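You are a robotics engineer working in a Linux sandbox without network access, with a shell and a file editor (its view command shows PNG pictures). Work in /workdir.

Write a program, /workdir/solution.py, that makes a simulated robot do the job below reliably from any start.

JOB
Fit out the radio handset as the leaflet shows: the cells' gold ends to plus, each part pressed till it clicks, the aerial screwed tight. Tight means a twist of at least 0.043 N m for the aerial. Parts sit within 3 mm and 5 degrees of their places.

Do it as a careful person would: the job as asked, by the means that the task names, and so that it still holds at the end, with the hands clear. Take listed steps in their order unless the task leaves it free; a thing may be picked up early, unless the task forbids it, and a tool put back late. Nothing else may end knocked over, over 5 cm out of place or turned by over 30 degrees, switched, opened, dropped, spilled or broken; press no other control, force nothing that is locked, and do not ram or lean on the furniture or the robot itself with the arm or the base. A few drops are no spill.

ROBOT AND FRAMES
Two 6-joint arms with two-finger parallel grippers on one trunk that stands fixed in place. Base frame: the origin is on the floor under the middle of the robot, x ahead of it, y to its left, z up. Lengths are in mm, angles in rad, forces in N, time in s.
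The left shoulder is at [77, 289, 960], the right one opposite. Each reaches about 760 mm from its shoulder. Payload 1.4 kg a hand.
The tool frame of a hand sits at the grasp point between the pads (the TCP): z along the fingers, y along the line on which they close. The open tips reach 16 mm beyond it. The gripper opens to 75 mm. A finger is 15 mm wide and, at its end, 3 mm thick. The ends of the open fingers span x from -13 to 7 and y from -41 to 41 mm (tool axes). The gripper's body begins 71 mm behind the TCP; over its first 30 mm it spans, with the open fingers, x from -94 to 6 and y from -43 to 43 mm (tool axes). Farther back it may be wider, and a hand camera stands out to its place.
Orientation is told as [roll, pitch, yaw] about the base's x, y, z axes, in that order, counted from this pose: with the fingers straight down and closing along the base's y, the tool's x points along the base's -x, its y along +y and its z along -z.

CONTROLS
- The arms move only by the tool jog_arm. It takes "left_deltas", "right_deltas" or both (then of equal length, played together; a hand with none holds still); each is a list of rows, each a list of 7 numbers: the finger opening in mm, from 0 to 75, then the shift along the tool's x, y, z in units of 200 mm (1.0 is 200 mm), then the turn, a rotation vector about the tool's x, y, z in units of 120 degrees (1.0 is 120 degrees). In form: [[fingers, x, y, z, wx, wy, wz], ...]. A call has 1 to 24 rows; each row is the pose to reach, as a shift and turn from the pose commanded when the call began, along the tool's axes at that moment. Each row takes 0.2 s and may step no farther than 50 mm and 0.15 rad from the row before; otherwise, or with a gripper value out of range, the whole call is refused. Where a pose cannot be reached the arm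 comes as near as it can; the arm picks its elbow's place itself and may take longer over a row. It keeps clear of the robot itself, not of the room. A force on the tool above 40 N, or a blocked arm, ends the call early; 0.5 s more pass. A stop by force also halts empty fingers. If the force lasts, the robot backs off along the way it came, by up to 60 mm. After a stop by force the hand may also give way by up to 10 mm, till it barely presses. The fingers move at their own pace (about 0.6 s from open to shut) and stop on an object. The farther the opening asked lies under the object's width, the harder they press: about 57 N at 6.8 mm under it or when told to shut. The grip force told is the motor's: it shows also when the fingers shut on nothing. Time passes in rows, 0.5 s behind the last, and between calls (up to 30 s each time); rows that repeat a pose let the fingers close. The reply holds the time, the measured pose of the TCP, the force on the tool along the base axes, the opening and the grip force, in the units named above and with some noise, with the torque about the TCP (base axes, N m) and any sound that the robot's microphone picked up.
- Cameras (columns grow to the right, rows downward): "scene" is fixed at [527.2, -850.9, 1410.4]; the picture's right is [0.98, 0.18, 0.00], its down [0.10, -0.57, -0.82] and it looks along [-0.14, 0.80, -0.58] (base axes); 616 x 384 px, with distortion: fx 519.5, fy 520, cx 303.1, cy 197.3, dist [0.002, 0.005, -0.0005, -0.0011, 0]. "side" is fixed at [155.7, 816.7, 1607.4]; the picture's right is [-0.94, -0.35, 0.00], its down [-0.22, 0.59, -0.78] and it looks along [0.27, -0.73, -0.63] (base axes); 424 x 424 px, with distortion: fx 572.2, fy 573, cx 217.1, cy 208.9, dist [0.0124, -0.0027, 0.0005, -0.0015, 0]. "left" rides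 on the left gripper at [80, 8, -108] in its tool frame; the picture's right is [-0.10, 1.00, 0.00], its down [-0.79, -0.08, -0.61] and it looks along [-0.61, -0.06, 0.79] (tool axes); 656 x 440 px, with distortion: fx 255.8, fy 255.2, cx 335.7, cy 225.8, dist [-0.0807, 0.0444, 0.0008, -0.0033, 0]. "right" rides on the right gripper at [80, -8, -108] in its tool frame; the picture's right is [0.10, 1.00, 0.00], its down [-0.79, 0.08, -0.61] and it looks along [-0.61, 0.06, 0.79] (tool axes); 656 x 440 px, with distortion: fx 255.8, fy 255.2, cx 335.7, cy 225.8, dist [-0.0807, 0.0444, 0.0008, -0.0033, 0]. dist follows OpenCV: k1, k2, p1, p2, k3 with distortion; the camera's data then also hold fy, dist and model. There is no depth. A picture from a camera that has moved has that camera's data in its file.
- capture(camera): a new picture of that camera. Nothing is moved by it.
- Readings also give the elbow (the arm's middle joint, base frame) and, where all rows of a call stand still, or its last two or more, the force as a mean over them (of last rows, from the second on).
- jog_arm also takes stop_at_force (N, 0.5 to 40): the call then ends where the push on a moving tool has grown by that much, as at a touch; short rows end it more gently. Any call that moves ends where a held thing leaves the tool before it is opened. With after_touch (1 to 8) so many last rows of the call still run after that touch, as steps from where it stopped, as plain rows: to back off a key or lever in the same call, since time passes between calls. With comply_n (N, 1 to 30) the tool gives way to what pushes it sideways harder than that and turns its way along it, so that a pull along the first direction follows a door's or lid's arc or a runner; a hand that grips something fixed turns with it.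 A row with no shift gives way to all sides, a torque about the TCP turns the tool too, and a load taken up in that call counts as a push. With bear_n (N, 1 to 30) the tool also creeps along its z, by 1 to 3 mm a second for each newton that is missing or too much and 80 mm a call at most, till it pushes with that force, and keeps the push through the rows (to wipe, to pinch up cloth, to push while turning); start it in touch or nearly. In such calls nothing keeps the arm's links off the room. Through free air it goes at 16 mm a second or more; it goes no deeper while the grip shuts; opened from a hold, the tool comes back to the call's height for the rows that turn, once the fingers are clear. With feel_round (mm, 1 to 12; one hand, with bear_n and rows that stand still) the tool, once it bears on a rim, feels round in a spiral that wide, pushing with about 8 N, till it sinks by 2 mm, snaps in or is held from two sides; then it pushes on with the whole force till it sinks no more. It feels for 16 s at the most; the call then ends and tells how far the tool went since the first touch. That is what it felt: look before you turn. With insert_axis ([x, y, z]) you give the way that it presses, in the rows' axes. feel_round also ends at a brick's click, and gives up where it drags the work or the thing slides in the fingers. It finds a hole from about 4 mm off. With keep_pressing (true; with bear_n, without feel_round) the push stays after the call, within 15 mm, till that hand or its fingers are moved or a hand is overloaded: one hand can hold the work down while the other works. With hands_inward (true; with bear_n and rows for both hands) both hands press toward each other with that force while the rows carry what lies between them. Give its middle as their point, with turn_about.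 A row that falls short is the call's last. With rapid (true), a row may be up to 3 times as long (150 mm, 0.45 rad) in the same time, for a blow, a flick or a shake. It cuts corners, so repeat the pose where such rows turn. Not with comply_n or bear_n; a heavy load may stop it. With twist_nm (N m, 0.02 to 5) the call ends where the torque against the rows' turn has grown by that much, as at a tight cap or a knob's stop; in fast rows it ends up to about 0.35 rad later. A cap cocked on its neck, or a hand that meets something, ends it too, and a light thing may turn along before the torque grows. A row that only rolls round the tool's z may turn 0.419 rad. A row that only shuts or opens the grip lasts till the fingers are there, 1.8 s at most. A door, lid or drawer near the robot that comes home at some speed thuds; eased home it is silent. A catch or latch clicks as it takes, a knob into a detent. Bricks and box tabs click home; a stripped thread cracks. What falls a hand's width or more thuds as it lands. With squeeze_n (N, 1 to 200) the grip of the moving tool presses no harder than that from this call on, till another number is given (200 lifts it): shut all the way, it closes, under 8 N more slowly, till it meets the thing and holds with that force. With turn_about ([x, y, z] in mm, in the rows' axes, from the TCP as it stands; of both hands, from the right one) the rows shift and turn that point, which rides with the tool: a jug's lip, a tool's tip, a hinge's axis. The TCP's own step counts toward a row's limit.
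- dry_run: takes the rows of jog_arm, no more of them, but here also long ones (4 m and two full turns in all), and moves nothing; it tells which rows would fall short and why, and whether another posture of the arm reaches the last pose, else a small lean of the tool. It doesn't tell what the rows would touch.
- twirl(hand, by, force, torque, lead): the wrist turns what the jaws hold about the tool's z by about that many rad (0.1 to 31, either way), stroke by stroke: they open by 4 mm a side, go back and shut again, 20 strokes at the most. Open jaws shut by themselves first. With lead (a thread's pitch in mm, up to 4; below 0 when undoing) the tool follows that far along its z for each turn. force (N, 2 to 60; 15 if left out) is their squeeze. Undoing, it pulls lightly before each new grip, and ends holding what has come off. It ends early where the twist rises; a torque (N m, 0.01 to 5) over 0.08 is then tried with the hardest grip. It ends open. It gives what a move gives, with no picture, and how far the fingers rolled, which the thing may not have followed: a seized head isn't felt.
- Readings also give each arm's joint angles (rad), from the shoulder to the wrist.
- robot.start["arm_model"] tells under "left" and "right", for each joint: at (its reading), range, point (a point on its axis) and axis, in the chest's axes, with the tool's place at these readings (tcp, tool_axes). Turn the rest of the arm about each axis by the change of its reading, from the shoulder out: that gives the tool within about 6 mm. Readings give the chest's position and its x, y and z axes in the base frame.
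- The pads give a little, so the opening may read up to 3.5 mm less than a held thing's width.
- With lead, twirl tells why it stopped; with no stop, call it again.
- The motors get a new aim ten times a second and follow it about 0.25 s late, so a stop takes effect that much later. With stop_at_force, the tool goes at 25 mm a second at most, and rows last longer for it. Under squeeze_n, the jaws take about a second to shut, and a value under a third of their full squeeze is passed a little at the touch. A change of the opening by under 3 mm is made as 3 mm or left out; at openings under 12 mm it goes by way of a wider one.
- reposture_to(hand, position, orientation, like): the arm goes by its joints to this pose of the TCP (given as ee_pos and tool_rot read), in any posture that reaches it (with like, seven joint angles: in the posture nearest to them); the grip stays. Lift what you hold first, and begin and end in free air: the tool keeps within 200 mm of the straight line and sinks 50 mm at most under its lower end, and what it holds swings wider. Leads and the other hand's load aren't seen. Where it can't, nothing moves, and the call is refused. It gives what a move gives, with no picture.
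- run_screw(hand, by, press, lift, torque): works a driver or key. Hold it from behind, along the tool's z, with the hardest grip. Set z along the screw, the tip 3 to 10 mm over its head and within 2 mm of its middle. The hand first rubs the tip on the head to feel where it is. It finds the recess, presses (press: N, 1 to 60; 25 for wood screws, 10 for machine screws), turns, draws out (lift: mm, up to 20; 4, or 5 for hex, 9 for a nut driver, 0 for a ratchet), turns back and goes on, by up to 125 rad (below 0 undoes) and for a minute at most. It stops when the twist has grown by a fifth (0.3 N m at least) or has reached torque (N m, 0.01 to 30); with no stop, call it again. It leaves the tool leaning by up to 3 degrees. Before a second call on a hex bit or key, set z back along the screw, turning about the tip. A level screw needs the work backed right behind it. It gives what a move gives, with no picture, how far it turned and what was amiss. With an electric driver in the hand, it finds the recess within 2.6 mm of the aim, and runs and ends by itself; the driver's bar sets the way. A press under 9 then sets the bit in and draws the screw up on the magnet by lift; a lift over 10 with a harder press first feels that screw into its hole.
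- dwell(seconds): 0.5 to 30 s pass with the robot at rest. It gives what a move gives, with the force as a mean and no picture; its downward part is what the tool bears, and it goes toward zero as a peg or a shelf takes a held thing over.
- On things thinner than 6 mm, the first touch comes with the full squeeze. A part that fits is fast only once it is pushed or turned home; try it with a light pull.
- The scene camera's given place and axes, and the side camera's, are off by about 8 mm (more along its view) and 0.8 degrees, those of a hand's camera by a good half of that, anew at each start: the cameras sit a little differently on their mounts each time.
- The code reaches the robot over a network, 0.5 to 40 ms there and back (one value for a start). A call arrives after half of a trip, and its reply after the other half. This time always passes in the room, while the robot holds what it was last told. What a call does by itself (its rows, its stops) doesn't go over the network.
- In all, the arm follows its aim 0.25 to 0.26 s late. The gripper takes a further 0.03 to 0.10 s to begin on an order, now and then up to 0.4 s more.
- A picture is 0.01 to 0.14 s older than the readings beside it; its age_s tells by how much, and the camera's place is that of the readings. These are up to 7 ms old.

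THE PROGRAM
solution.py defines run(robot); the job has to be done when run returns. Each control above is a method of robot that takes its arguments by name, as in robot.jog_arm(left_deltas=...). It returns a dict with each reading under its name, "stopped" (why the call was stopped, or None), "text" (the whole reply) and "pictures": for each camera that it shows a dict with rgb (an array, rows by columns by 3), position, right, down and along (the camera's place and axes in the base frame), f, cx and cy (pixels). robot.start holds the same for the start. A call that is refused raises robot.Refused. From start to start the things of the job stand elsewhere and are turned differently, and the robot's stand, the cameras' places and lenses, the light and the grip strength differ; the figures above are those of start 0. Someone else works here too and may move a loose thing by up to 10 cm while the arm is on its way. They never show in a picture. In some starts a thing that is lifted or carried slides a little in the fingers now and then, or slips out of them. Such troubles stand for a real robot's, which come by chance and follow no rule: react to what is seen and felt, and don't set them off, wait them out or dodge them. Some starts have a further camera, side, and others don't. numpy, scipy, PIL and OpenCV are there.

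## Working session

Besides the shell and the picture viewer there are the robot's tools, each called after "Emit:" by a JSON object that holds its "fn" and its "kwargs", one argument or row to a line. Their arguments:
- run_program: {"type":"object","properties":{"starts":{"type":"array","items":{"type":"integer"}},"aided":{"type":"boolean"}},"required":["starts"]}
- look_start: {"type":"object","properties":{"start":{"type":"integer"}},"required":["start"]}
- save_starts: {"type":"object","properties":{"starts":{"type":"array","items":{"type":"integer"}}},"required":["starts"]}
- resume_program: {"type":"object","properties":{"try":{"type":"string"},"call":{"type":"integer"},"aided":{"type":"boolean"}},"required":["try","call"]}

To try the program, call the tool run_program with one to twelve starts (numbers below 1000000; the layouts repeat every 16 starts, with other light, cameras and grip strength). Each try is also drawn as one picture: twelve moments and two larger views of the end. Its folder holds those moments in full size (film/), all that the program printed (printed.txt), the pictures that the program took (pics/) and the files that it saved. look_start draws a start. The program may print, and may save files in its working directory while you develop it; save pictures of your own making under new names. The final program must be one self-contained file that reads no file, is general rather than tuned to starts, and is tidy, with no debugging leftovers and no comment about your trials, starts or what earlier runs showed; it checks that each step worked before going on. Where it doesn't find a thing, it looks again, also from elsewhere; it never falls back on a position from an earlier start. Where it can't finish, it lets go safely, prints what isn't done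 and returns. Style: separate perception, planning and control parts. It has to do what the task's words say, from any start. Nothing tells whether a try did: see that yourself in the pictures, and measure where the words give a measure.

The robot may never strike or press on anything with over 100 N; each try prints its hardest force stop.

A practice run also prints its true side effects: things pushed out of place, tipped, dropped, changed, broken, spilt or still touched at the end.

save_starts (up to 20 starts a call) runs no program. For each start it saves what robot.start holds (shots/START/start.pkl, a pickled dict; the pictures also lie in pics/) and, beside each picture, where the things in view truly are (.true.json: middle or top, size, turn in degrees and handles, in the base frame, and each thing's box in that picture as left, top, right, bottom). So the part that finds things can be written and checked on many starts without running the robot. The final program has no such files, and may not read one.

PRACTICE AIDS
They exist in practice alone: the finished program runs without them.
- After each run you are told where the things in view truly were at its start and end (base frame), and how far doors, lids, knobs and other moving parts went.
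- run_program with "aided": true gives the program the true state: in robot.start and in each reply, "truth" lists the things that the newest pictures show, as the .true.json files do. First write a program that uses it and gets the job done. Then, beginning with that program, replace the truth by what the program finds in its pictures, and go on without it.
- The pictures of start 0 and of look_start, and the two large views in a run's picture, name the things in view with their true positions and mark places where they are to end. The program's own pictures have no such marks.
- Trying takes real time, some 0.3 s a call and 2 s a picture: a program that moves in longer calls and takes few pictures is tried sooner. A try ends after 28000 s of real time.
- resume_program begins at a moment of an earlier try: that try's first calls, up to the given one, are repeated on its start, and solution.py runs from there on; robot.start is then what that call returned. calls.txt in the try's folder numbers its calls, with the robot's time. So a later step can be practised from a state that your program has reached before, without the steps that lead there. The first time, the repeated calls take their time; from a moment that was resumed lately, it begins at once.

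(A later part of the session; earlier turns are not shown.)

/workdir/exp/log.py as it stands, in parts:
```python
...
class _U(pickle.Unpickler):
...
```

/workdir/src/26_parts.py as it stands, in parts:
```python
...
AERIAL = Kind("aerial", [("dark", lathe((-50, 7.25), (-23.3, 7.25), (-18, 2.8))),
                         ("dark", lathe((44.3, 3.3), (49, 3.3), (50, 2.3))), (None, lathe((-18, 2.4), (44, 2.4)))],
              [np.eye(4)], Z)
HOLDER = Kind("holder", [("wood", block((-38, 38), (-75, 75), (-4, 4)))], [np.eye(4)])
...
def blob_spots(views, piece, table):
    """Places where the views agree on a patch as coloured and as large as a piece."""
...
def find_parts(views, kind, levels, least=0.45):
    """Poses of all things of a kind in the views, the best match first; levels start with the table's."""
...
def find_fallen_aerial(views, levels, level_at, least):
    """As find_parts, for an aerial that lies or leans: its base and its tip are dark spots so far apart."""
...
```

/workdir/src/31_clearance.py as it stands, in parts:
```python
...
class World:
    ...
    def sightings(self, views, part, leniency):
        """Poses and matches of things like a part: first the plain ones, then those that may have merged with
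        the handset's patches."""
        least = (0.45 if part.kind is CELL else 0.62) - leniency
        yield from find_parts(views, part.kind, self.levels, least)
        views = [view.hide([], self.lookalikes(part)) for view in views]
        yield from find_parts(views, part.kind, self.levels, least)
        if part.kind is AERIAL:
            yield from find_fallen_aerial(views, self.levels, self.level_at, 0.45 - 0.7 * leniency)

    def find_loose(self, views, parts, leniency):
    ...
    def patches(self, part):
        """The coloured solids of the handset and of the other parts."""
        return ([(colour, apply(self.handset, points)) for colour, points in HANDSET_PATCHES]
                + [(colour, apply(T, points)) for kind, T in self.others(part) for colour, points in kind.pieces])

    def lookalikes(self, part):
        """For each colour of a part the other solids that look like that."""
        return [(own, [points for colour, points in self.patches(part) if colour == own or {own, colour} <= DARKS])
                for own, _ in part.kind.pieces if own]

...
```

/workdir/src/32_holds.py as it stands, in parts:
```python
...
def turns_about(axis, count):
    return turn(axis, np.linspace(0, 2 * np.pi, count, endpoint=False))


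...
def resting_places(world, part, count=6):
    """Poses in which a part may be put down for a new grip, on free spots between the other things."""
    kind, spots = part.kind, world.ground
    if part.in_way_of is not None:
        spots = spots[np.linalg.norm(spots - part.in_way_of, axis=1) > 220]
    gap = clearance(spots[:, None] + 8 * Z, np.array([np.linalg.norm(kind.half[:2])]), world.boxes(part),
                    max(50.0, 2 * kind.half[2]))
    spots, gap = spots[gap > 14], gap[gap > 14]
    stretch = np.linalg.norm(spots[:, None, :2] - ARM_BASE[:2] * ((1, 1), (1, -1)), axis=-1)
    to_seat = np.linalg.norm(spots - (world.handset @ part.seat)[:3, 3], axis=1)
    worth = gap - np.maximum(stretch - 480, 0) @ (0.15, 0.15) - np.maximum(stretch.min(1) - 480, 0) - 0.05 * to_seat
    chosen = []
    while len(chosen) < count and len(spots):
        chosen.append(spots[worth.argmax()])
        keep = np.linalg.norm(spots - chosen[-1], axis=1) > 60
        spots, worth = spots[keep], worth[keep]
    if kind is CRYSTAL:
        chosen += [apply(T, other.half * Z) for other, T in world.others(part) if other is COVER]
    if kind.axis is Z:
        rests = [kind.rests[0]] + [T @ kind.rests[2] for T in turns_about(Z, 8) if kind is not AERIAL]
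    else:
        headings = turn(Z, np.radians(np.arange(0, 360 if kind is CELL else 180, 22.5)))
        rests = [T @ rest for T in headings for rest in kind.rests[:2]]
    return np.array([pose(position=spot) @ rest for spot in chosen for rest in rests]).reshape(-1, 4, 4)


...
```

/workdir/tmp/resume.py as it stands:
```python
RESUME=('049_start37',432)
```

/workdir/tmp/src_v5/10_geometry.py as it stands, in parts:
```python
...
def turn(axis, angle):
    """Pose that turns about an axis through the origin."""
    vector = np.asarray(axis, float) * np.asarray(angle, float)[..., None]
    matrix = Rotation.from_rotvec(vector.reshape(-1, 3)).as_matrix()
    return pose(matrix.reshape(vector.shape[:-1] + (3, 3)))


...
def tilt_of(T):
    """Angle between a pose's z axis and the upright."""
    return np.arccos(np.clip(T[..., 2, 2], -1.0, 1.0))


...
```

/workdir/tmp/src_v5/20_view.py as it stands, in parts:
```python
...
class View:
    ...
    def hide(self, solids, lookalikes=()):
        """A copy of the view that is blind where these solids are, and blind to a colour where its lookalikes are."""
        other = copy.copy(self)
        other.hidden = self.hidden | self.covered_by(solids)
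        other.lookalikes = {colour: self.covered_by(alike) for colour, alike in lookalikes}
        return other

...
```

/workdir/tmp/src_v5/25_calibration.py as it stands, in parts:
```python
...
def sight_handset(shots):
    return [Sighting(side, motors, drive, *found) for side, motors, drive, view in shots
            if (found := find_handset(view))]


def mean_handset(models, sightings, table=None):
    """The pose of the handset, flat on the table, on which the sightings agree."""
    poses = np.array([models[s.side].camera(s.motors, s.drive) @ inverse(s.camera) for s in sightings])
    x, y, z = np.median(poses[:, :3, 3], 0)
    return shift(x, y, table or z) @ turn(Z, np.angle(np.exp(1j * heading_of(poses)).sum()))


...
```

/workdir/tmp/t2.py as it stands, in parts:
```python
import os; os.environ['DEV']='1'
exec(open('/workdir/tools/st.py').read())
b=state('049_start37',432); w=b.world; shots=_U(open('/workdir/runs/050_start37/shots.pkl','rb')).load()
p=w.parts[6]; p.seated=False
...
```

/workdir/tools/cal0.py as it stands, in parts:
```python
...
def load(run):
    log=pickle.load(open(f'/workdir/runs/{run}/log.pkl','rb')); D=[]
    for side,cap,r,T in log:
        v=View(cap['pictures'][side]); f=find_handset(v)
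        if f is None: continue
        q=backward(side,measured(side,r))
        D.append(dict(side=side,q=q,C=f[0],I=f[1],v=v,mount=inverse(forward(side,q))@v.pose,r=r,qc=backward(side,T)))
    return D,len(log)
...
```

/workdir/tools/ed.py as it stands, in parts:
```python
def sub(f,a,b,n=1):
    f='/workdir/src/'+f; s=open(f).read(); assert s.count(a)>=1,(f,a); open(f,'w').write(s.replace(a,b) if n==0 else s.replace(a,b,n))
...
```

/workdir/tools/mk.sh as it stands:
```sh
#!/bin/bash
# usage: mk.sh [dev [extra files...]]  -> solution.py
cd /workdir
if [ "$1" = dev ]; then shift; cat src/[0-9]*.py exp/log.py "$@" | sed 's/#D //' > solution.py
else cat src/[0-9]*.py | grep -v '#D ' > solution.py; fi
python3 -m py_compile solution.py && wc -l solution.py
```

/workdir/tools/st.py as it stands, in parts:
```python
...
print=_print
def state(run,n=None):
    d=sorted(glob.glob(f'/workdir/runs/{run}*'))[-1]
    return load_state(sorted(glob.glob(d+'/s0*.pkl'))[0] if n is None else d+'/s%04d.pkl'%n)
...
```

```bash
cd /workdir && cat tools/st.py; cat src/23_outline.py; cat > tmp/t3.py <<'EOF'
import os; os.environ['DEV']='1'
exec(open('/workdir/tools/st.py').read())
b=state('049_start37',432); w=b.world; shots=_U(open('/workdir/runs/050_start37/shots.pkl','rb')).load()
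p=w.parts[6]; p.seated=False
print(w.handset, w.table)
s=sight_handset(shots); w.handset=mean_handset(b.models,s,w.table); print(w.handset, len(shots))
views=[s.view for s in shots]
v1=[v.hide([],w.lookalikes(p)) for v in views]
v2=[v.hide([pts for _,pts in w.patches(p)]) for v in views]
for vs in (v1,v2):
    print([blob_spots(vs,piece,w.table) for piece in AERIAL.pieces[:2]])
    print([(T[:3,3],m) for T,m in find_fallen_aerial(vs,w.levels,w.level_at,0.0)])
EOF
cd tmp && python3 t3.py
```

```text
import glob,os,sys
os.chdir('/workdir/tmp')
exec((str().join(open(f).read() for f in sorted(glob.glob("/workdir/src/[0-9]*.py")))).replace("#D ","" if os.environ.get("DEV") else "#D ")+open("/workdir/exp/log.py").read())
print=_print
def state(run,n=None):
    d=sorted(glob.glob(f'/workdir/runs/{run}*'))[-1]
    return load_state(sorted(glob.glob(d+'/s0*.pkl'))[0] if n is None else d+'/s%04d.pkl'%n)
def sv(name,im): cv2.imwrite('/workdir/tmp/%s.png'%name,im[...,::-1])
# ======================================================================================
# Perception: outlines of the parts
# ======================================================================================

def lathe(*rings):
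    """Points of a round solid about z, from the heights and radii of its rings."""
    angles = np.linspace(0, 2 * np.pi, 28, endpoint=False)
    return np.vstack([np.stack([r * np.cos(angles), r * np.sin(angles), np.full(len(angles), z)], -1)
                      for z, r in rings])


def block(*spans):
    """Corners of a box from its span along each axis."""
    return np.array(list(itertools.product(*spans)), float)


def outline(view, T, pieces):
    """Points on the visible edges of convex pieces at pose T; a piece without a colour only hides others.

    Yields for each stretch its colour, the points in the part's frame, their pixels, and the directions in
    the picture in which the colour ends."""
    shown = [view.project(apply(T, points)) for _, points in pieces]
    corners = [cv2.convexHull(p.astype(np.float32), returnPoints=False)[:, 0] for p in shown]
    distances = [np.linalg.norm(apply(T, points.mean(0)) - view.pose[:3, 3]) for _, points in pieces]
    for index, (colour, points) in enumerate(pieces):
        if colour is None:
            continue
        ring = np.append(corners[index], corners[index][0])
        sides = np.diff(shown[index][ring], axis=0)
        run = np.append(0, np.cumsum(np.linalg.norm(sides, axis=1)))
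        count = int(np.clip(run[-1] / 2, 12, 80))
        at = (np.arange(count) + 0.5) * run[-1] / count
        places = np.stack([np.interp(at, run, points[ring, k]) for k in range(3)], -1)
        outward = unit(sides[np.clip(np.searchsorted(run, at) - 1, 0, len(sides) - 1)][:, ::-1] * (1, -1))
        pixels = view.project(apply(T, places))
        stretches = [[colour, 1, np.ones(count, bool)]]
        for other, (other_colour, _) in enumerate(pieces):
            if other != index:
                hull = shown[other][corners[other]].astype(np.float32)
                depth = np.array([cv2.pointPolygonTest(hull, p, True) for p in (pixels + 1.5 * outward).tolist()])
                stretches[0][2] &= depth < -1
                if other_colour not in (None, colour) and distances[other] > distances[index]:
                    stretches.append([other_colour, -1, depth > 2.5])
        for shade, sign, keep in stretches:
            keep = keep & view.inside(pixels, 4) & (view.sample(view.blind_to(shade), pixels[None])[0] == 0)
            if keep.any():
                yield shade, places[keep], pixels[keep], sign * outward[keep]


def edge_offsets(view, colour, pixels, outward, reach):
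    """How far out from each pixel a patch of this colour ends; NaN where it does not nearby."""
    steps = np.arange(-reach - 2.5, reach + 2.6, 0.5)
    like = view.likeness(colour, pixels[:, None] + outward[:, None] * steps[:, None])
    fall = (like[:, :-8] + like[:, 2:-6] - like[:, 6:-2] - like[:, 8:]) / 2
    ends = (fall[:, 1:-1] > 0.2) & (fall[:, 1:-1] >= np.maximum(fall[:, :-2], fall[:, 2:]))
    middles = steps[5:-5]
    offsets, found = middles[(ends * fall[:, 1:-1] / (1 + (middles / reach) ** 2)).argmax(1)], ends.any(1)
    window = np.linspace(-2.5, 2.5, 11)
    for _ in range(3):
        rgb = view.colours(pixels[:, None] + outward[:, None] * (offsets[:, None] + window)[..., None])
        beyond = rgb[:, -2:].mean(1, keepdims=True)
        contrast = rgb[:, :2].mean(1, keepdims=True) - beyond
        strength = np.maximum((contrast ** 2).sum(-1), 1e-6)
        share = np.clip(((rgb - beyond) * contrast).sum(-1) / strength, 0, 1)
        offsets = offsets + 5.5 * (share.mean(1) - 0.5)
    return np.where(found & (strength[:, 0] > 0.03), offsets, np.nan)


def fit_outline(views, pieces, guess, prior, reach, slack=0.01):
    """Moves a part from a guessed pose till its outline meets the edges in the views.

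    prior is the information on a twist in the axes of the views' frame, about the part's origin;
    reach is how many mm the guess may be off, slack by how many the views may disagree. Returns
    the pose, the share of the outline that met an edge less the share that lies within a larger
    patch, and the information gained."""
    anchor = pose(position=guess[:3, 3])
    zooms = [view.focal[0] / np.linalg.norm(view.pose[:3, 3] - guess[:3, 3]) for view in views]
    # each view has a shift of its own, and a swelling of its outlines
    prior = linalg.block_diag(prior, spread(*[(slack * zoom, slack * zoom, 0.4) for zoom in zooms]))

    def moved(xs):
        return anchor @ twist(xs[..., :6]) @ inverse(anchor) @ guess

    x = np.zeros(len(prior))
    for millimetres in (reach, reach / 2, 1.5, 1.0):
        edges, sought, spilt = [], 0, 0
        for index, (view, zoom) in enumerate(zip(views, zooms)):
            own = slice(6 + 3 * index, 8 + 3 * index)
            for colour, places, pixels, outward in outline(view, moved(x), pieces):
                pixels = pixels + x[own]
                offsets = edge_offsets(view, colour, pixels, outward, np.ceil(max(2.0, millimetres * zoom)))
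                good = ~np.isnan(offsets)
                edges.append((view, own, places[good], (pixels + offsets[:, None] * outward)[good], outward[good]))
                sought += len(good)
                spilt += (view.sample(view.mask(colour), (pixels + 3 * outward)[None])[0][~good] > 127).sum()
        if sum(len(edge[2]) for edge in edges) < 8:
            return guess, 0.0, np.zeros((6, 6))

        def residuals(xs):
            poses = moved(xs)
            return np.hstack([((view.project(apply(poses, places)) + xs[:, None, own] - pixels) * outward).sum(-1)
                              + xs[:, None, own.stop] for view, own, places, pixels, outward in edges]) / 0.6

        steps = [0.01] * 3 + [1e-4] * 3 + [0.01] * (len(x) - 6)
        x, information, errors = robust_fit(residuals, x, steps, prior, rounds=3)
    match = ((np.abs(errors) < 2.1).sum() - spilt) / sought
    return moved(x), match, information[:6, :6]


[[ -0.7  -0.7  -0.0 498.7]
 [  0.7  -0.7  -0.0 -89.7]
 [ -0.0  -0.0   1.0 738.0]
 [  0.0   0.0   0.0   1.0]] 737.4006209768652
[[ -0.7  -0.7   0.0 499.2]
 [  0.7  -0.7   0.0 -89.3]
 [  0.0   0.0   1.0 737.4]
 [  0.0   0.0   0.0   1.0]] 28
[[array([ 502.8, -125.4,  764.5]), array([ 668.9, -183.4,  788.1]), array([ 677.8, -132.2,  799.4]), array([ 673.7, -156.9,  791.9]), array([483.7, -49.0, 774.5]), array([ 475.3, -415.8,  750.5]), array([ 393.2, -230.9,  739.4]), array([ 667.9, -263.0,  784.3]), array([ 401.1, -416.6,  749.9]), array([ 673.3, -300.5,  787.4]), array([ 488.2, -122.5,  781.2]), array([ 466.6, -412.6,  763.2]), array([ 704.4, -312.7,  763.4]), array([ 659.7, -146.8,  781.4]), array([ 483.1, -460.9,  802.2]), array([ 651.3, -226.4,  804.6]), array([ 542.4, -486.1,  741.5]), array([534.2, -39.4, 745.2]), array([507.8, -62.4, 741.5]),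 array([ 536.6, -106.7,  770.3]), array([ 549.8, -594.5,  758.4]), array([ 688.4, -298.1,  778.4]), array([ 767.8, -484.6,  767.0]), array([ 392.8, -413.3,  763.2]), array([261.5,  51.5, 774.8]), array([ 482.9, -411.3,  740.8]), array([ 742.5, -334.1,  746.8]), array([392.3, 168.5, 752.8]), array([386.1, 173.7, 764.3]), array([ 662.4, -286.7,  793.4]), array([536.7, -53.4, 769.4]), array([ 261.6, -125.4,  794.8]), array([ 415.6, -413.4,  745.4]), array([ 701.3, -160.4,  760.4]), array([290.5,  -2.7, 750.6]), array([341.9, 399.0, 752.9]), array([ 686.1, -169.5,  805.4]), array([373.5, 166.0, 740.8]), array([ 680.2, -173.6,  778.8]), array([467.4, -55.2, 799.1]), array([ 543.6, -134.9,  751.4]), array([492.0, -44.2, 754.4]), array([ 643.6, -139.0,  799.4]), array([ 797.6, -444.2,  760.3]), array([ 666.3, -456.3,  740.8]), array([ 724.2, -294.1,  758.5]), array([286.4,  39.1, 754.2]), array([ 643.9, -156.7,  805.4])], [array([ 668.9, -182.9,  788.1]), array([ 676.5, -131.8,  799.4]), array([488.8, -49.6, 766.3]), array([ 571.0, -161.6,  774.6]), array([481.8, -51.1, 775.4]), array([ 422.0, -243.9,  748.4]), array([ 483.1, -460.9,  802.2]), array([ 542.4, -486.1,  741.5]), array([507.8, -62.4, 741.5]), array([ 659.9, -159.1,  788.9]), array([ 394.3, -249.8,  746.9]), array([270.9, 116.4, 770.0]), array([ 503.9, -486.1,  793.9]), array([ 503.2, -457.6,  805.4]), array([ 492.4, -468.5,  798.8]), array([ 511.5, -489.4,  787.4]), array([233.5, -72.8, 805.4]), array([245.3, -61.4, 805.4]), array([251.1, -25.9, 756.5]), array([265.4, -11.4, 762.6]), array([ 496.6, -479.5,  797.2]), array([ 507.7, -476.0,  798.8]), array([244.3,  55.4, 779.2]), array([327.0, 172.1, 774.1]), array([331.0, 180.2, 754.6]), array([238.1, 149.6, 783.3]), array([239.5,  22.3, 776.1]), array([239.6,   4.2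, 789.8]), array([281.9, 159.6, 795.0]), array([331.3, 396.5, 797.0]), array([333.7, 405.1, 802.2]), array([284.4,  90.9, 782.0]), array([382.8, 165.4, 740.8]), array([ 542.9, -105.9,  769.4]), array([ 702.1, -278.6,  769.4]), array([ 532.1, -127.9,  781.4]), array([ 261.6, -125.4,  794.8]), array([519.3, -34.9, 770.8]), array([287.4,  71.0, 746.9]), array([ 403.9, -230.6,  739.4]), array([682.8,  19.0, 799.4]), array([ 439.4, -240.4,  748.4]), array([265.4, 103.1, 763.6]), array([265.3,  63.2, 793.4]), array([273.5, 165.7, 739.4]), array([280.1, 171.2, 751.5]), array([295.0, 171.5, 769.4]), array([299.4, 213.3, 748.2]), array([312.3, 182.5, 781.1]), array([ 696.2, -266.8,  805.4]), array([323.2, 334.0, 755.6]), array([329.2, 352.1, 761.8]), array([286.5, -71.8, 754.5]), array([295.9, -75.4, 739.4]), array([ 686.1, -169.5,  805.4]), array([295.3,  38.4, 739.4]), array([ 662.8, -184.4,  766.4]), array([ 290.4, -145.8,  749.8]), array([285.4, -87.5, 748.3]), array([277.4, -85.9, 752.1]), array([251.9, -93.2, 787.3]), array([205.3,  64.6, 791.5]), array([182.8,  65.3, 798.8]), array([250.3,  52.1, 768.1]), array([286.4,  39.1, 754.2]), array([290.7,  29.6, 739.4]), array([ 650.0, -138.5,  795.7])]]
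[(array([ 527.9, -140.0,  772.6]), np.float64(0.3458134293642754)), (array([ 540.3, -124.7,  774.3]), np.float64(0.2898550724637681)), (array([ 491.9, -446.8,  769.3]), np.float64(0.17621546727625645)), (array([ 678.1, -165.0,  768.3]), np.float64(0.11516324644605377)), (array([ 687.3, -156.2,  764.2]), np.float64(0.08915053969951277)), (array([ 522.3, -475.9,  771.6]), np.float64(0.08681067963439258)), (array([ 650.5, -135.6,  759.8]), np.float64(0.05841449874211185)), (array([ 665.1, -191.0,  777.5]), np.float64(0.057216380796153245)), (array([ 669.1, -152.6,  770.3]), np.float64(0.051945800775753975)), (array([ 676.8, -222.3,  768.3]), np.float64(0.049062873407458955)), (array([ 656.7, -150.2,  760.9]), np.float64(0.04343318386823523)), (array([ 614.9, -159.2,  758.1]), np.float64(0.03710730146657389)), (array([ 499.0, -470.6,  746.1]), np.float64(0.03606834037615477)), (array([ 523.2, -487.7,  766.1]), np.float64(0.023801219786408586)), (array([ 701.7, -291.4,  770.5]), np.float64(0.02161167978063044)), (array([ 660.0, -221.7,  756.9]), np.float64(0.017593173272888833)), (array([ 676.4, -264.8,  768.5]), np.float64(0.01081893313298272)), (array([ 689.5, -285.6,  768.9]), np.float64(0.0104735594382453)), (array([ 668.4, -250.0,  776.2]), np.float64(0.010397171969224371)), (array([ 678.1, -278.7,  769.7]), np.float64(0.0069311906052662185)), (array([ 664.9, -165.5,  760.8]), np.float64(0.0020692731260493293))]
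[[array([ 500.1, -124.5,  766.5]), array([ 668.9, -183.4,  788.1]), array([ 677.8, -132.2,  799.4]), array([ 673.7, -156.9,  791.9]), array([ 475.3, -415.8,  750.5]), array([485.6, -47.4, 774.2]), array([ 393.2, -230.9,  739.4]), array([ 667.9, -263.0,  784.3]), array([ 401.1, -416.6,  749.9]), array([ 673.3, -300.5,  787.4]), array([ 466.6, -412.6,  763.2]), array([ 704.4, -312.7,  763.4]), array([ 659.7, -146.8,  781.4]), array([ 483.1, -460.9,  802.2]), array([ 651.3, -226.4,  804.6]), array([ 542.4, -486.1,  741.5]), array([534.2, -39.4, 745.2]), array([ 538.3, -104.5,  766.4]), array([ 549.8, -594.5,  758.4]), array([ 688.4, -298.1,  778.4]), array([ 767.8, -484.6,  767.0]), array([ 392.8, -413.3,  763.2]), array([261.5,  51.5, 774.8]), array([ 482.9, -411.3,  740.8]), array([ 742.5, -334.1,  746.8]), array([510.3, -58.8, 743.9]), array([392.3, 168.5, 752.8]), array([386.1, 173.7, 764.3]), array([505.8, -38.5, 761.2]), array([ 662.4, -286.7,  793.4]), array([536.7, -53.4, 769.4]), array([ 261.6, -125.4,  794.8]), array([ 415.6, -413.4,  745.4]), array([ 701.3, -160.4,  760.4]), array([290.5,  -2.7, 750.6]), array([341.9, 399.0, 752.9]), array([ 686.1, -169.5,  805.4]), array([373.5, 166.0, 740.8]), array([ 680.2, -173.6,  778.8]), array([ 643.6, -139.0,  799.4]), array([ 797.6, -444.2,  760.3]), array([ 666.3, -456.3,  740.8]), array([496.5, -52.7, 757.1]), array([ 724.2, -294.1,  758.5]), array([286.4,  39.1, 754.2]), array([ 643.9, -156.7,  805.4])], [array([ 668.9, -182.9,  788.1]), array([ 676.5, -131.8,  799.4]), array([484.8, -49.2, 773.5]), array([ 571.0, -161.6,  774.6]), array([ 422.0, -243.9,  748.4]), array([ 483.1, -460.9,  802.2]), array([ 542.4, -486.1,  741.5]), array([486.1, -52.8, 764.9]), array([508.9, -58.8, 744.4]), array([ 659.9, -159.1,  788.9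]), array([ 394.3, -249.8,  746.9]), array([270.9, 116.4, 770.0]), array([ 503.9, -486.1,  793.9]), array([ 503.2, -457.6,  805.4]), array([ 492.4, -468.5,  798.8]), array([ 511.5, -489.4,  787.4]), array([233.5, -72.8, 805.4]), array([245.3, -61.4, 805.4]), array([251.1, -25.9, 756.5]), array([265.4, -11.4, 762.6]), array([ 496.6, -479.5,  797.2]), array([ 507.7, -476.0,  798.8]), array([244.3,  55.4, 779.2]), array([327.0, 172.1, 774.1]), array([331.0, 180.2, 754.6]), array([238.1, 149.6, 783.3]), array([239.5,  22.3, 776.1]), array([239.6,   4.2, 789.8]), array([281.9, 159.6, 795.0]), array([331.3, 396.5, 797.0]), array([333.7, 405.1, 802.2]), array([284.4,  90.9, 782.0]), array([382.8, 165.4, 740.8]), array([505.8, -38.5, 761.2]), array([ 702.1, -278.6,  769.4]), array([ 261.6, -125.4,  794.8]), array([519.3, -34.9, 770.8]), array([287.4,  71.0, 746.9]), array([ 403.9, -230.6,  739.4]), array([682.8,  19.0, 799.4]), array([489.9, -58.1, 757.2]), array([ 439.4, -240.4,  748.4]), array([265.4, 103.1, 763.6]), array([265.3,  63.2, 793.4]), array([273.5, 165.7, 739.4]), array([280.1, 171.2, 751.5]), array([295.0, 171.5, 769.4]), array([299.4, 213.3, 748.2]), array([312.3, 182.5, 781.1]), array([ 696.2, -266.8,  805.4]), array([323.2, 334.0, 755.6]), array([329.2, 352.1, 761.8]), array([286.5, -71.8, 754.5]), array([295.9, -75.4, 739.4]), array([ 686.1, -169.5,  805.4]), array([295.3,  38.4, 739.4]), array([ 662.8, -184.4,  766.4]), array([ 560.8, -140.8,  749.4]), array([ 290.4, -145.8,  749.8]), array([ 531.7, -135.8,  757.4]), array([ 537.3, -105.0,  766.4]), array([285.4, -87.5, 748.3]), array([277.4, -85.9, 752.1]), array([251.9, -93.2, 787.3]), array([496.5, -52.7, 757.1]), array([205.3,  64.6, 791.5]), array([182.8,  65.3, 798.8]), array([250.3,  52.1, 768.1]), array([286.4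,  39.1, 754.2]), array([290.7,  29.6, 739.4]), array([ 650.0, -138.5,  795.7])]]
[(array([ 527.4, -140.2,  773.5]), np.float64(0.4555984555984556)), (array([ 542.0, -123.5,  774.2]), np.float64(0.2829537612146308)), (array([ 491.9, -446.8,  769.3]), np.float64(0.17621546727625645)), (array([ 678.1, -165.0,  768.3]), np.float64(0.11516324644605377)), (array([ 687.3, -156.2,  764.2]), np.float64(0.08915053969951277)), (array([ 522.3, -475.9,  771.6]), np.float64(0.08681067963439258)), (array([ 650.5, -135.6,  759.8]), np.float64(0.06003712370717051)), (array([ 665.1, -191.0,  777.5]), np.float64(0.057216380796153245)), (array([ 669.1, -152.6,  770.3]), np.float64(0.051945800775753975)), (array([ 611.7, -146.9,  757.2]), np.float64(0.05054248603365851)), (array([ 676.8, -222.3,  768.3]), np.float64(0.049062873407458955)), (array([ 656.7, -150.2,  760.9]), np.float64(0.04343318386823523)), (array([ 499.0, -470.6,  746.1]), np.float64(0.03606834037615477)), (array([ 523.2, -487.7,  766.1]), np.float64(0.023801219786408586)), (array([ 701.7, -291.4,  770.5]), np.float64(0.02161167978063044)), (array([ 660.0, -221.7,  756.9]), np.float64(0.017593173272888833)), (array([ 676.4, -264.8,  768.5]), np.float64(0.01081893313298272)), (array([ 689.5, -285.6,  768.9]), np.float64(0.0104735594382453)), (array([ 668.4, -250.0,  776.2]), np.float64(0.010397171969224371)), (array([ 678.1, -278.7,  769.7]), np.float64(0.0069311906052662185)), (array([ 664.9, -165.5,  760.8]), np.float64(0.0020692731260493293))]
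```

```bash
cd /workdir && diff tmp/src_v5/26_parts.py src/26_parts.py; diff tmp/src_v5/32_holds.py src/32_holds.py; cat exp/log.py; cat tools/rs.sh
```

```text
38c38
<               [np.eye(4), turn(X, np.pi / 2 + 0.055)], Z)
---
>               [np.eye(4)], Z)
56,58c56,58
< def blob_spots(views, kind, table):
<     """Places where the views agree on a patch as coloured and as large as the kind's first piece."""
<     colour, points = kind.pieces[0]
---
> def blob_spots(views, piece, table):
>     """Places where the views agree on a patch as coloured and as large as a piece."""
>     colour, points = piece
63c63
<         _, _, stats, middles = cv2.connectedComponentsWithStats(view.mask(colour) & ~view.hidden)
---
>         _, _, stats, middles = cv2.connectedComponentsWithStats(view.mask(colour) & ~view.blind_to(colour))
148c148
<     for spot in blob_spots(views, kind, levels[0]):
---
>     for spot in blob_spots(views, kind.pieces[0], levels[0]):
152a153,169
>     return distinct(found, least)
> 
> 
> def find_fallen_aerial(views, levels, level_at, least):
>     """As find_parts, for an aerial that lies or leans: its base and its tip are dark spots so far apart."""
>     base_piece, tip_piece = AERIAL.pieces[:2]
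>     base_height, tip_height, found = base_piece[1][:, 2].mean(), tip_piece[1][:, 2].mean(), []
>     for base, tip in itertools.product(*(blob_spots(views, piece, levels[0]) for piece in (base_piece, tip_piece))):
>         way = tip - np.append(base[:2], level_at(base) + AERIAL.half[0])
>         if abs(np.linalg.norm(way) - (tip_height - base_height)) < 14:
>             lying = turn(unit(np.cross(Z, way)), np.arccos(unit(way)[2]))
>             found.append(refine_part(views, AERIAL, pose(position=tip) @ lying @ shift(z=-tip_height), levels))
>     return distinct(found, least)
> 
> 
> def distinct(found, least):
>     """Of poses with their matches those that match well enough and are not the same as a better one."""
169c186
<     T, match, _ = fit_outline([view], kind.pieces, rough, spread([doubt, doubt, 0.6, 0.003, 0.003, doubt / 40]),
---
>     T, match, _ = fit_outline([view], kind.pieces, rough, spread([doubt, doubt, 0.25, 0.003, 0.003, doubt / 40]),
8a9,10
> # where the tool takes a part, and the pose in which that comes to rest there; without one it goes into its seat
> Goal = collections.namedtuple("Goal", "cost tool rest")
60c62,63
<     AERIAL: aerial_pinches(np.r_[-135:-44:7.5, 22.5:136:7.5]),
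---
>     AERIAL: (aerial_pinches(np.r_[-135:-44:7.5, 22.5:136:7.5])
>              + pinches(4.8, [0], np.r_[-120:-66:7.5, 67.5:136:7.5], [(0, 0, z) for z in (-8, 6, 20, 34)], [3, 1.5], 6.0)),
203,211c206,218
<         """The cost of putting the part down from this hold on the best resting place, and the tool's pose there."""
<         places, onward, _ = self.relays
<         # as a last resort it is let go just over the table, turned as it hangs
<         kind, hanging = self.part.kind, pose(FINGERS_DOWN @ hold.tool[:3, :3].T)
<         spots = np.unique(places[:, :2, 3].round(), axis=0)
<         drops = shift(*spots.T, self.world.table - kind.foot(hanging) + np.array([[3.0], [9.0]])) @ hanging
<         costs, tools = self.costs(side, np.concatenate([places, *drops]), [hold], 8.0)
<         costs = costs[:, 0] + np.append(np.minimum(onward, 100.0), np.repeat([400.0, 450.0], len(spots)))
<         return min(zip(costs, tools[:, 0]), key=operator.itemgetter(0), default=(HOPELESS, None))
---
>         """How best to put the part down from this hold; None if there is no way. As a last resort it is let go
>         aslant, or a little over the table."""
>         (rests, onward, _), kind = self.relays, self.part.kind
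>         rests = rests[:, None] @ SYMMETRIES[kind]
>         for swing, height in itertools.product((0.0, 0.1, -0.1, 0.3, -0.3, 0.8, -0.8, 1.5, -1.5), (0.0, 4.0, 9.0)):
>             aslant = rests @ turn(hold.tool[:3, 1], swing)
>             tools = shift(z=kind.foot(rests) - kind.foot(aslant) + height) @ aslant @ hold.tool
>             costs = pose_costs(self.models[side], tools, min(hold.width + 8, WIDE_OPEN), self.world, self.boxes)
>             costs += np.minimum(onward, 100.0)[:, None] + 400.0 * bool(swing or height)
>             if costs.min(initial=HOPELESS) < HOPELESS:
>                 best = np.unravel_index(costs.argmin(), costs.shape)
>                 return Goal(costs[best], tools[best], rests[best])
>         return None
214,215c221,222
<         """Whether the part in this hold goes to its seat now, and the tool's pose; None if it can go nowhere.
<         A hold that is not trusted is changed for another if that can be done."""
---
>         """Where the part in this hold goes now; None if it can go nowhere. A hold that is not trusted is changed
>         for another if that can be done."""
217,221c224,227
<         options = [(cost + self.out_of_turn + (0 if trusted else 0.3 * HOPELESS), tool, True)]
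<         if options[0][0] > RELAY_COST + 4:
<             options.append((*self.relay(side, hold), False))
<         cost, tool, seats = min(options, key=operator.itemgetter(0))
<         return (seats, tool) if cost < HOPELESS else None
---
>         goal = Goal(cost + self.out_of_turn + (0 if trusted else 0.3 * HOPELESS), tool, None)
>         if goal.cost > RELAY_COST + 4 and (relay := self.relay(side, hold)) and relay.cost < goal.cost:
>             return relay
>         return goal if goal.cost < HOPELESS else None
264,266c270,273
<     down on the rim. The seat's place is least sure along the camera's line of sight."""
<     spots = block(*[np.linspace(-5, 5, 41)] * 2)
<     odds = (1 + (spots @ sight / 2.0) ** 2 + (spots @ (-sight[1], sight[0]) / 1.5) ** 2) ** -2
---
>     down on the rim. The flatter the camera's line of sight, the less sure is the seat's place along it."""
>     spots, along = block(*[np.linspace(-5, 5, 41)] * 2), unit(sight[:2])
>     doubt = 1.3 + 0.8 * min(np.linalg.norm(sight[:2]) / abs(sight[2]), 3.0)
>     odds = (1 + (spots @ along / doubt) ** 2 + (spots @ (-along[1], along[0]) / 1.4) ** 2) ** -2


import pickle,os,re,time,sys
np.set_printoptions(precision=1,suppress=True,linewidth=190,floatmode='fixed')
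_LOG=open('log.txt','w')
def log(*a):
    _LOG.write(' '.join(str(x) for x in a)+'\n'); _LOG.flush()
_print=print
def print(*a):
    log(*a)
    if not str(a[0]).startswith(' ') or 'TROUBLE' in str(a[0]) or 'look round' in str(a[0]):
        if not str(a[0]).startswith(('FITTED','calibrated')): _print(*a)
def u8(rgb): return (np.clip(rgb/1.25,0,1)**.8*255).astype(np.uint8)
NPIC=[0]
def snap(name,v,items=(),zoom=2):
    im=u8(v.rgb/v.white); im=np.where(v.hidden[...,None]>0,np.uint8(im*.8+np.array([30,0,30])),im); im=cv2.resize(im,None,fx=zoom,fy=zoom,interpolation=cv2.INTER_CUBIC)
    for T,pcs in items:
        for col,pl,px,o in outline(v,T,pcs):
            e=edge_offsets(v,col,px,o,3)
            for p,k in zip(px,e): cv2.circle(im,tuple(((p+.5)*zoom-.5).round().astype(int).tolist()),1,(0,255,0) if abs(k)<1.3 else (255,0,255) if k!=k else (255,255,0),-1)
    NPIC[0]+=1; cv2.imwrite('d%03d_%s.jpg'%(NPIC[0],name),im[...,::-1]); log('      [d%03d]'%NPIC[0])
    pickle.dump((dict(focal=v.focal,centre=v.centre,dist=v.dist,pose=v.pose,hidden=v.hidden,rgb=v.rgb,white=v.white),[T for T,_ in items]),open('d%03d_%s.pkl'%(NPIC[0],name),'wb'))
def deg(T): v=untwist(T); return np.r_[v[:3],np.degrees(v[3:])]
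def lean(T): return np.degrees(np.pi-tilt_of(T))*np.sign(-T[2,0]+1e-6)
_get_ready=Bench.get_ready
def get_ready(self):
    _get_ready(self); w=self.world
    pickle.dump(dict(H=w.handset,models={s:(a.model.told_mount,a.model.errors,a.whites) for s,a in self.arms.items()},parts=[p.pose for p in w.parts],holder=w.holder,leaflet=w.leaflet and tuple(w.leaflet),clutter=[tuple(b) for b in w.clutter],ground=w.ground),open('world.pkl','wb'))
Bench.get_ready=get_ready
_TRUTH={}
_look=Arm.look
def look(self):
    cap=self.robot.capture
    class R:
        def __getattr__(s,k): return getattr(robot,k)
        def capture(s,**k):
            r=cap(**k); _TRUTH['t']=r.get('truth') or []; return r
    robot=self.robot; self.robot=R()
    try: return _look(self)
    finally: self.robot=robot
Arm.look=look
def tell(*names):
    t=_TRUTH.get('t',[]); t=t if isinstance(t,list) else t.get('things',[])
    s=[(x['name'][:8],x['centre'],x.get('yaw'),x.get('tilt')) for x in t if any(n in x['name'] for n in names)]
    if s: log('     T',*s)
import io
class _P(pickle.Pickler):
    def persistent_id(s,o):
        if isinstance(o,Kind): return ('k',o.name)
        if isinstance(o,type) and globals().get(o.__name__) is o and o.__module__==Kind.__module__: return ('c',o.__name__)
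        if isinstance(o,Counted): return ('r',0)
        if o is X or o is Y or o is Z: return ('a',int(o.argmax()))
class _U(pickle.Unpickler):
    robot=None
    def persistent_load(s,p):
        if p[0]=='k': return next(k for k in globals().values() if isinstance(k,Kind) and k.name==p[1])
        return globals()[p[1]] if p[0]=='c' else (X,Y,Z)[p[1]] if p[0]=='a' else s.robot
class Counted:
    n=0
    def __init__(s,r): s.r=r; s.start=r.start; s.Refused=r.Refused
    def __getattr__(s,k):
        f=getattr(s.r,k)
        def call(**a):
            Counted.n+=1; return f(**a)
        return call
def save_state(bench,tag=''):
    keep={s:a.reply for s,a in bench.arms.items()}
    for a in bench.arms.values(): a.reply={k:v for k,v in a.reply.items() if k not in('pictures','truth')}
    _P(open('s%04d.pkl'%Counted.n,'wb')).dump(bench); log('  @%d'%Counted.n,tag)
    for s,a in bench.arms.items(): a.reply=keep[s]
def load_state(f,robot=None):
    u=_U(open(f,'rb')); u.robot=robot; b=u.load()
    if not hasattr(b.world,'mishaps'): b.world.mishaps={s:[] for s in SIDES}
    for p in b.world.parts: p.__dict__.setdefault('in_way_of',None)
    b.world.__dict__.setdefault('feet',[])
    return b
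_run=run
def run(robot):
    if 'RESUME' not in globals(): return _run(Counted(robot))
    robot=Counted(robot); Counted.n=RESUME[1]
    b=load_state('/workdir/runs/%s/s%04d.pkl'%RESUME,robot)
    if 'hook' in globals() and hook(b): return
    globals()['Bench']=lambda r:b; b.get_ready=lambda:None
    _save=save_state
    def save(bench,tag=''):
        del b.get_ready; k=globals()['Bench']; globals()['Bench']=type(b); _save(bench,tag); globals()['Bench']=k; b.get_ready=lambda:None
    globals()['save_state']=save
    _run(robot)
def path_report(b,path,balls):
    q=np.vstack([b.arm.joints,path]); q=np.vstack([np.linspace(a,c,12) for a,c in zip(q,q[1:])]); c,r=arm_balls(b.arm.model,q,balls)
    g=clearance(c,r,b.world.boxes(b.load and b.load.part)); return 'gaps %d %d %d | %d'%(g[0],g.min(),g[-1],g[12:24].min())
#!/bin/bash
# rs.sh TRY CALL [extra] -> dev build that resumes
cd /workdir; echo "RESUME=('$1',$2)" > tmp/resume.py; shift; shift; tools/mk.sh dev tmp/resume.py "$@"
```

```bash
cd /workdir && cat tools/ed.py && cat > tmp/e.py <<'EOF'
exec(open('/workdir/tools/ed.py').read())
sub('26_parts.py',"""              [np.eye(4)], Z)
HOLDER""","""              [np.eye(4), turn(X, np.pi / 2 + 0.055)], Z)
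HOLDER""")
sub('31_clearance.py',"""        views = [view.hide([], self.lookalikes(part)) for view in views]
        yield from find_parts(views, part.kind, self.levels, least)
        if part.kind is AERIAL:
            yield from find_fallen_aerial(views, self.levels, self.level_at, 0.45 - 0.7 * leniency)
""","""        yield from find_parts([view.hide([], self.lookalikes(part)) for view in views], part.kind, self.levels, least)
        if part.kind is AERIAL:
            views = [view.hide([points for _, points in self.patches(part)]) for view in views]
            yield from find_fallen_aerial(views, self.levels, self.level_at, 0.42 - 0.7 * leniency)
""")
sub('32_holds.py',"""    if kind.axis is Z:
        rests = [kind.rests[0]] + [T @ kind.rests[2] for T in turns_about(Z, 8) if kind is not AERIAL]
""","""    if kind is AERIAL and tilt_of(part.pose) < 0.3:
        rests = kind.rests[:1]
    elif kind.axis is Z:
        rests = [kind.rests[0], *(turns_about(Z, 8) @ kind.rests[-1])]
""")
EOF
python3 tmp/e.py && cd tmp && python3 t2.py; ls /workdir/tmp/h*.py; cat /workdir/tmp/h.py; grep -n '@4[0-9][0-9]\|TROUBLE' /workdir/runs/049_start37/log.txt
```

```text
def sub(f,a,b,n=1):
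    f='/workdir/src/'+f; s=open(f).read(); assert s.count(a)>=1,(f,a); open(f,'w').write(s.replace(a,b) if n==0 else s.replace(a,b,n))
def between(f,a,b,new):
    f='/workdir/src/'+f; s=open(f).read(); i=s.index(a); j=s.index(b,i+len(a)) if b else len(s); open(f,'w').write(s[:i]+new+s[j:])
[[   0.2    0.4    0.9  527.4]
 [   0.4    0.8   -0.4 -140.2]
 [  -0.9    0.4   -0.0  773.4]
 [   0.0    0.0    0.0    1.0]] 19.7635338306427 737.4006209768652
(np.float64(18.48120089385029), 'right', Hold(tool=array([[  0.1,   0.0,   1.0, -12.3],
       [  0.0,   1.0,   0.0,   0.0],
       [ -1.0,   0.0,   0.1,  33.0],
       [  0.0,   0.0,   0.0,   1.0]]), width=4.8, cost=6.0), np.float64(9.808293213179216)) 22.49743890762329
  found aerial [ 527.4 -140.2  773.4] tilt 90 0.42

/workdir/tmp/h.py
def hook(b):
    shots=b.survey(0.0)+b.close_survey(b.world.handset)
    for s in shots: s.view._tints={}
    _P(open('shots.pkl','wb')).dump(shots); return True
360:  @400 
370:  TROUBLE the aerial is not on its stud clock 849.5
371:  @432 
380:  @461 
```

```bash
cd /workdir && tools/rs.sh 049_start37 432 && sed -n 345,400p runs/049_start37/log.txt | cut -c1-200
```

```text
2580 solution.py
        trim [ 0.7 -1.9] -6.6 [3, 4]
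        trim [ 1.1 -1.2] -6.8 [3, 4]
        trim [ 0.9 -0.8] -6.8 [3, 4]
        trim [-0.8 -0.7] -6.6 [3, 4]
        trim [ 0.4 -1.1] -6.7 [3, 4]
        trim [ 0.3 -0.6] -6.7 [3, 4]
    trimmed [1.3 3.7 1.2] [ 2.2 -2.4  0.4] [-2.3 -1.1 -0.2] w 13.5 
    lowered [1.7 3.6 1.1] [ 2.3 -2.4  0.4] [-3.8 -1.6  0.1] w 13.5 
    sunk [ 0.9  3.8 -1.2] [ 2.3 -2.5  0.3] [-0.1 -0.4  2.0] w 13.5 
    try [-0.4  1.4] sight [ 0.4 -0.9] height -1.2
  @397 
  screw right angle 97 lean 28
      path gaps 4 4 8 | 22
      path lag [  4  25  10 -13  -8  -9] 0.37
    handset moved [ 3.5  9.8 -7.0  0.2 -0.5 -1.2]
  @400 
  screw right angle 97 lean 28
      path gaps 12 9 9 | 12
      path lag [ -2  22  14 -16  -8   2] 0.37
    handset moved [-2.9  1.2 -0.3 -0.1  0.1 -1.1]
    handset moved [ 0.1  1.0 -0.1  0.0  0.0 -0.1]
    stroke 1 w 28.5 turned -97.1 [50.0 40.0 30.0] [-3.7 -3.4  0.3] q [94.4 29.6] lag [  5  23 -21  20  19  14] off [ 8.7 -1.6 16.7] 
    handset moved [-0.1 -0.4  0.3  0.0  0.0  0.1]
    stroke 2 w 28.5 turned -97.2 [ 70.0 -10.0  30.0] [-4.5 -3.6  0.2] q [95.7 28.5] lag [  7  24 -22  21  18  15] off [ 5.4 -0.7 16.1] 
    handset moved [-0.2  0.1  0.1  0.1  0.1 -0.1]
  TROUBLE the aerial is not on its stud clock 849.5
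  @432 
  look round 0
      path gaps 40 40 40 | 40
      path lag [  4 -26   9  22  17  13] 0.49
      path gaps 40 40 40 | 40
      path lag [ -5 -15  12  16 -12 -11] 0.37
      path gaps 40 40 40 | 40
      path lag [  8  21 -29  -9  18  17] 0.60
  found aerial []
  @461 
  look round 1
      path gaps 40 40 40 | 40
      path lag [  0  13 -12  11 -10  -7] 0.25
      path gaps 40 40 40 | 40
      path lag [ -9 -19  22  12 -19 -12] 0.46
      path gaps 40 40 40 | 40
      path lag [  5  21 -24  -8  14   9] 0.51
      path gaps 40 40 40 | 40
      path lag [ -6  -4 -16  12  -4  -4] 0.34
      path gaps 40 40 40 | 40
      path lag [ -9 -16  17  13 -17 -13] 0.40
      path gaps 40 40 40 | 40
      path lag [  9  23 -32  -6  17  17] 0.67
  found aerial []
  @530 
  look round 2
      path gaps 40 40 40 | 40
      path lag [ 11  21 -24   8  14   3] 0.50
      path gaps 40 40 40 | 40
      path lag [ -6 -17  18  14 -16 -15] 0.40
```

Emit:
{"fn": "resume_program", "kwargs": {
  "try": "049_start37",
  "call": 432
}}

```text
start 37: the program ran to its end; ended at 1385 s after 265 calls; force stops 0; side effects: none; picture: runs/051_start37/film.png
truly, at the start (base frame, mm): radio handset middle [522.0, -74.0, 767.0], turned 138.0 degrees; green cell middle [580.0, -223.0, 747.0], turned 60.0 degrees; green cell middle [495.0, 74.0, 747.0], turned 86.0 degrees; cell cover middle [351.0, -141.0, 752.0], turned -96.0 degrees; crystal middle [367.0, 20.0, 744.0], turned -94.0 degrees; red stick knob middle [351.0, -52.0, 750.0], turned 26.0 degrees; blue stick knob middle [434.0, 84.0, 750.0], turned 114.0 degrees; aerial middle [497.0, -245.0, 798.0], turned -76.0 degrees; cell holder middle [446.0, -258.0, 750.0], turned -76.0 degrees; black two-by-two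 sloped brick middle [405.0, -425.0, 752.0], turned 94.0 degrees; black two-by-two sloped brick middle [480.0, -425.0, 752.0], turned 97.0 degrees
truly, at the end (base frame, mm): radio handset middle [500.0, -89.0, 767.0], turned 133.0 degrees; cell cover middle [516.0, -75.0, 782.0], turned -47.0 degrees; crystal middle [497.0, -146.0, 782.0], turned 133.0 degrees; red stick knob middle [547.0, -128.0, 794.0], turned 51.0 degrees; blue stick knob middle [465.0, -40.0, 794.0], turned 101.0 degrees; aerial middle [471.0, -116.0, 825.0], turned -146.0 degrees; black two-by-two sloped brick middle [405.0, -425.0, 752.0], turned 94.0 degrees; cell holder middle [444.0, -258.0, 750.0], turned -76.0 degrees; black two-by-two sloped brick middle [480.0, -425.0, 752.0], turned 97.0 degrees; yellow two-by-two sloped brick middle [405.0, -515.0, 752.0], turned 87.0 degrees; red two-by-two sloped brick middle [555.0, -425.0, 752.0], turned -90.0 degrees; red two-by-two sloped brick middle [480.0, -515.0, 752.0], turned 92.0 degrees
truly, parts that move: toy wheel turns from 0 (shut) to 360 (open) degrees: 0 at the start, 0 to 0 on the way, 0 at the end
  look round 0
The handset is fitted out.
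```

```bash
cd /workdir && grep -v 'held False\|handset moved\|path\| trim \|fits\|\[d\|stroke' runs/051_start37/log.txt | cut -c1-200; cat exp/drop.py 2>/dev/null; ls exp tools
```

```text
FITTED first cell clock 855.6
FITTED second cell clock 855.6
FITTED cover clock 855.6
FITTED crystal clock 855.6
FITTED red knob clock 855.6
FITTED blue knob clock 855.6
  @432 
  look round 0
  found aerial [ 528.7 -140.8  772.0] tilt 90 0.73
  @461 
  take aerial right cost 18.3 lean 15 skew 0.0 opening 17 [ 528.7 -140.8  772.0]
    part None
    part None
    part None
    width 2.3 of 4.8 [-0.6  0.0 -1.4 -0.1 -0.1 -0.1]
    pull [1.9 3.6 6.4] [-3.5 -1.9  8.1] [ 2.0  1.5 -2.1]
  @478 
  deliver aerial relay lean 12 [326.8 -66.9 756.1] cost 10
  @512 
  take aerial right cost 3.8 lean 48 skew 0.0 opening 34 [348.7 -90.6 743.4]
    part [ 1.1  1.1 -0.0  0.0  0.0  0.1]
    part None
    width 13.9 of 14.5 [-0.4  0.4 -0.8 -0.1 -0.4 -0.2]
  @522 
  deliver aerial seat lean -41 [ 464.9 -110.2  798.4] cost 2
    held True [-0.4 -0.5 -0.3] [ 0.3 -0.7  0.3] w 13.5
    trimmed [-0.2 -2.0 13.2] [ 0.7 -0.2  0.2] [-2.0 -2.1  0.7] w 13.5 
    lowered [-0.4 -0.5  8.2] [1.5 0.5 0.3] [-6.0 -1.8  7.2] w 13.5 
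    sunk [ 0.1 -0.9  8.2] [1.6 2.2 0.5] [-5.0 -1.5  5.9] w 13.5 
    try [0.0 0.0] sight [-1.0  0.0] height 8.2
    pull [ 0.6  1.5 12.5] [-1.1 -0.8 12.6] [-0.1  0.9 -4.2]
    trimmed [ 0.4 -2.0 13.8] [ 1.1  0.1 -0.1] [-2.1 -1.8  0.4] w 13.5 
    lowered [0.5 0.8 4.9] [ 2.2  0.1 -0.1] [-2.3 -1.9  1.7] w 13.5 
    sunk [-0.7  0.3  3.7] [ 0.9  0.2 -1.3] [-5.0 -2.4  5.8] w 13.7 
    try [0.6 0.7] sight [-1.0  0.0] height 3.7
  @580 
  screw right angle 97 lean 28
  torques [ 30  60  80  50  60  30  50  10  70  60  50 -20 170 220 250]
FITTED aerial clock 1381.1
The handset is fitted out.
exp:
collect.py
dev.py
e1.py
e2.py
e3.py
e4.py
e5.py
e6.py
log.py
survey.py
world.py

tools:
ae.py
ae2.py
ba0.py
ba1.py
ba2.py
base0.py
base1.py
base2.py
bay.py
bay2.py
cal0.py
cal1.py
cal2.py
cal3.py
cal4.py
cal5.py
cal6.py
cal7.py
cal8.py
cal9.py
calw.py
calx.py
caly.py
calz.py
cam.py
col0.py
col1.py
dims.py
ed.py
ih.py
kin0.py
land.py
layouts.py
ld.py
lg.sh
lib.py
mc.py
mk.sh
mo.py
nh.py
ortho.py
parts0.py
pf0.py
pf1.py
pf2.py
pf3.py
pl0.py
pl1.py
plus.py
rm0.py
rs.sh
sec.py
sec2.py
sm.py
st.py
sv0.py
tips0.py
tips1.py
top.py
v1.py
v2.py
zs.py
```

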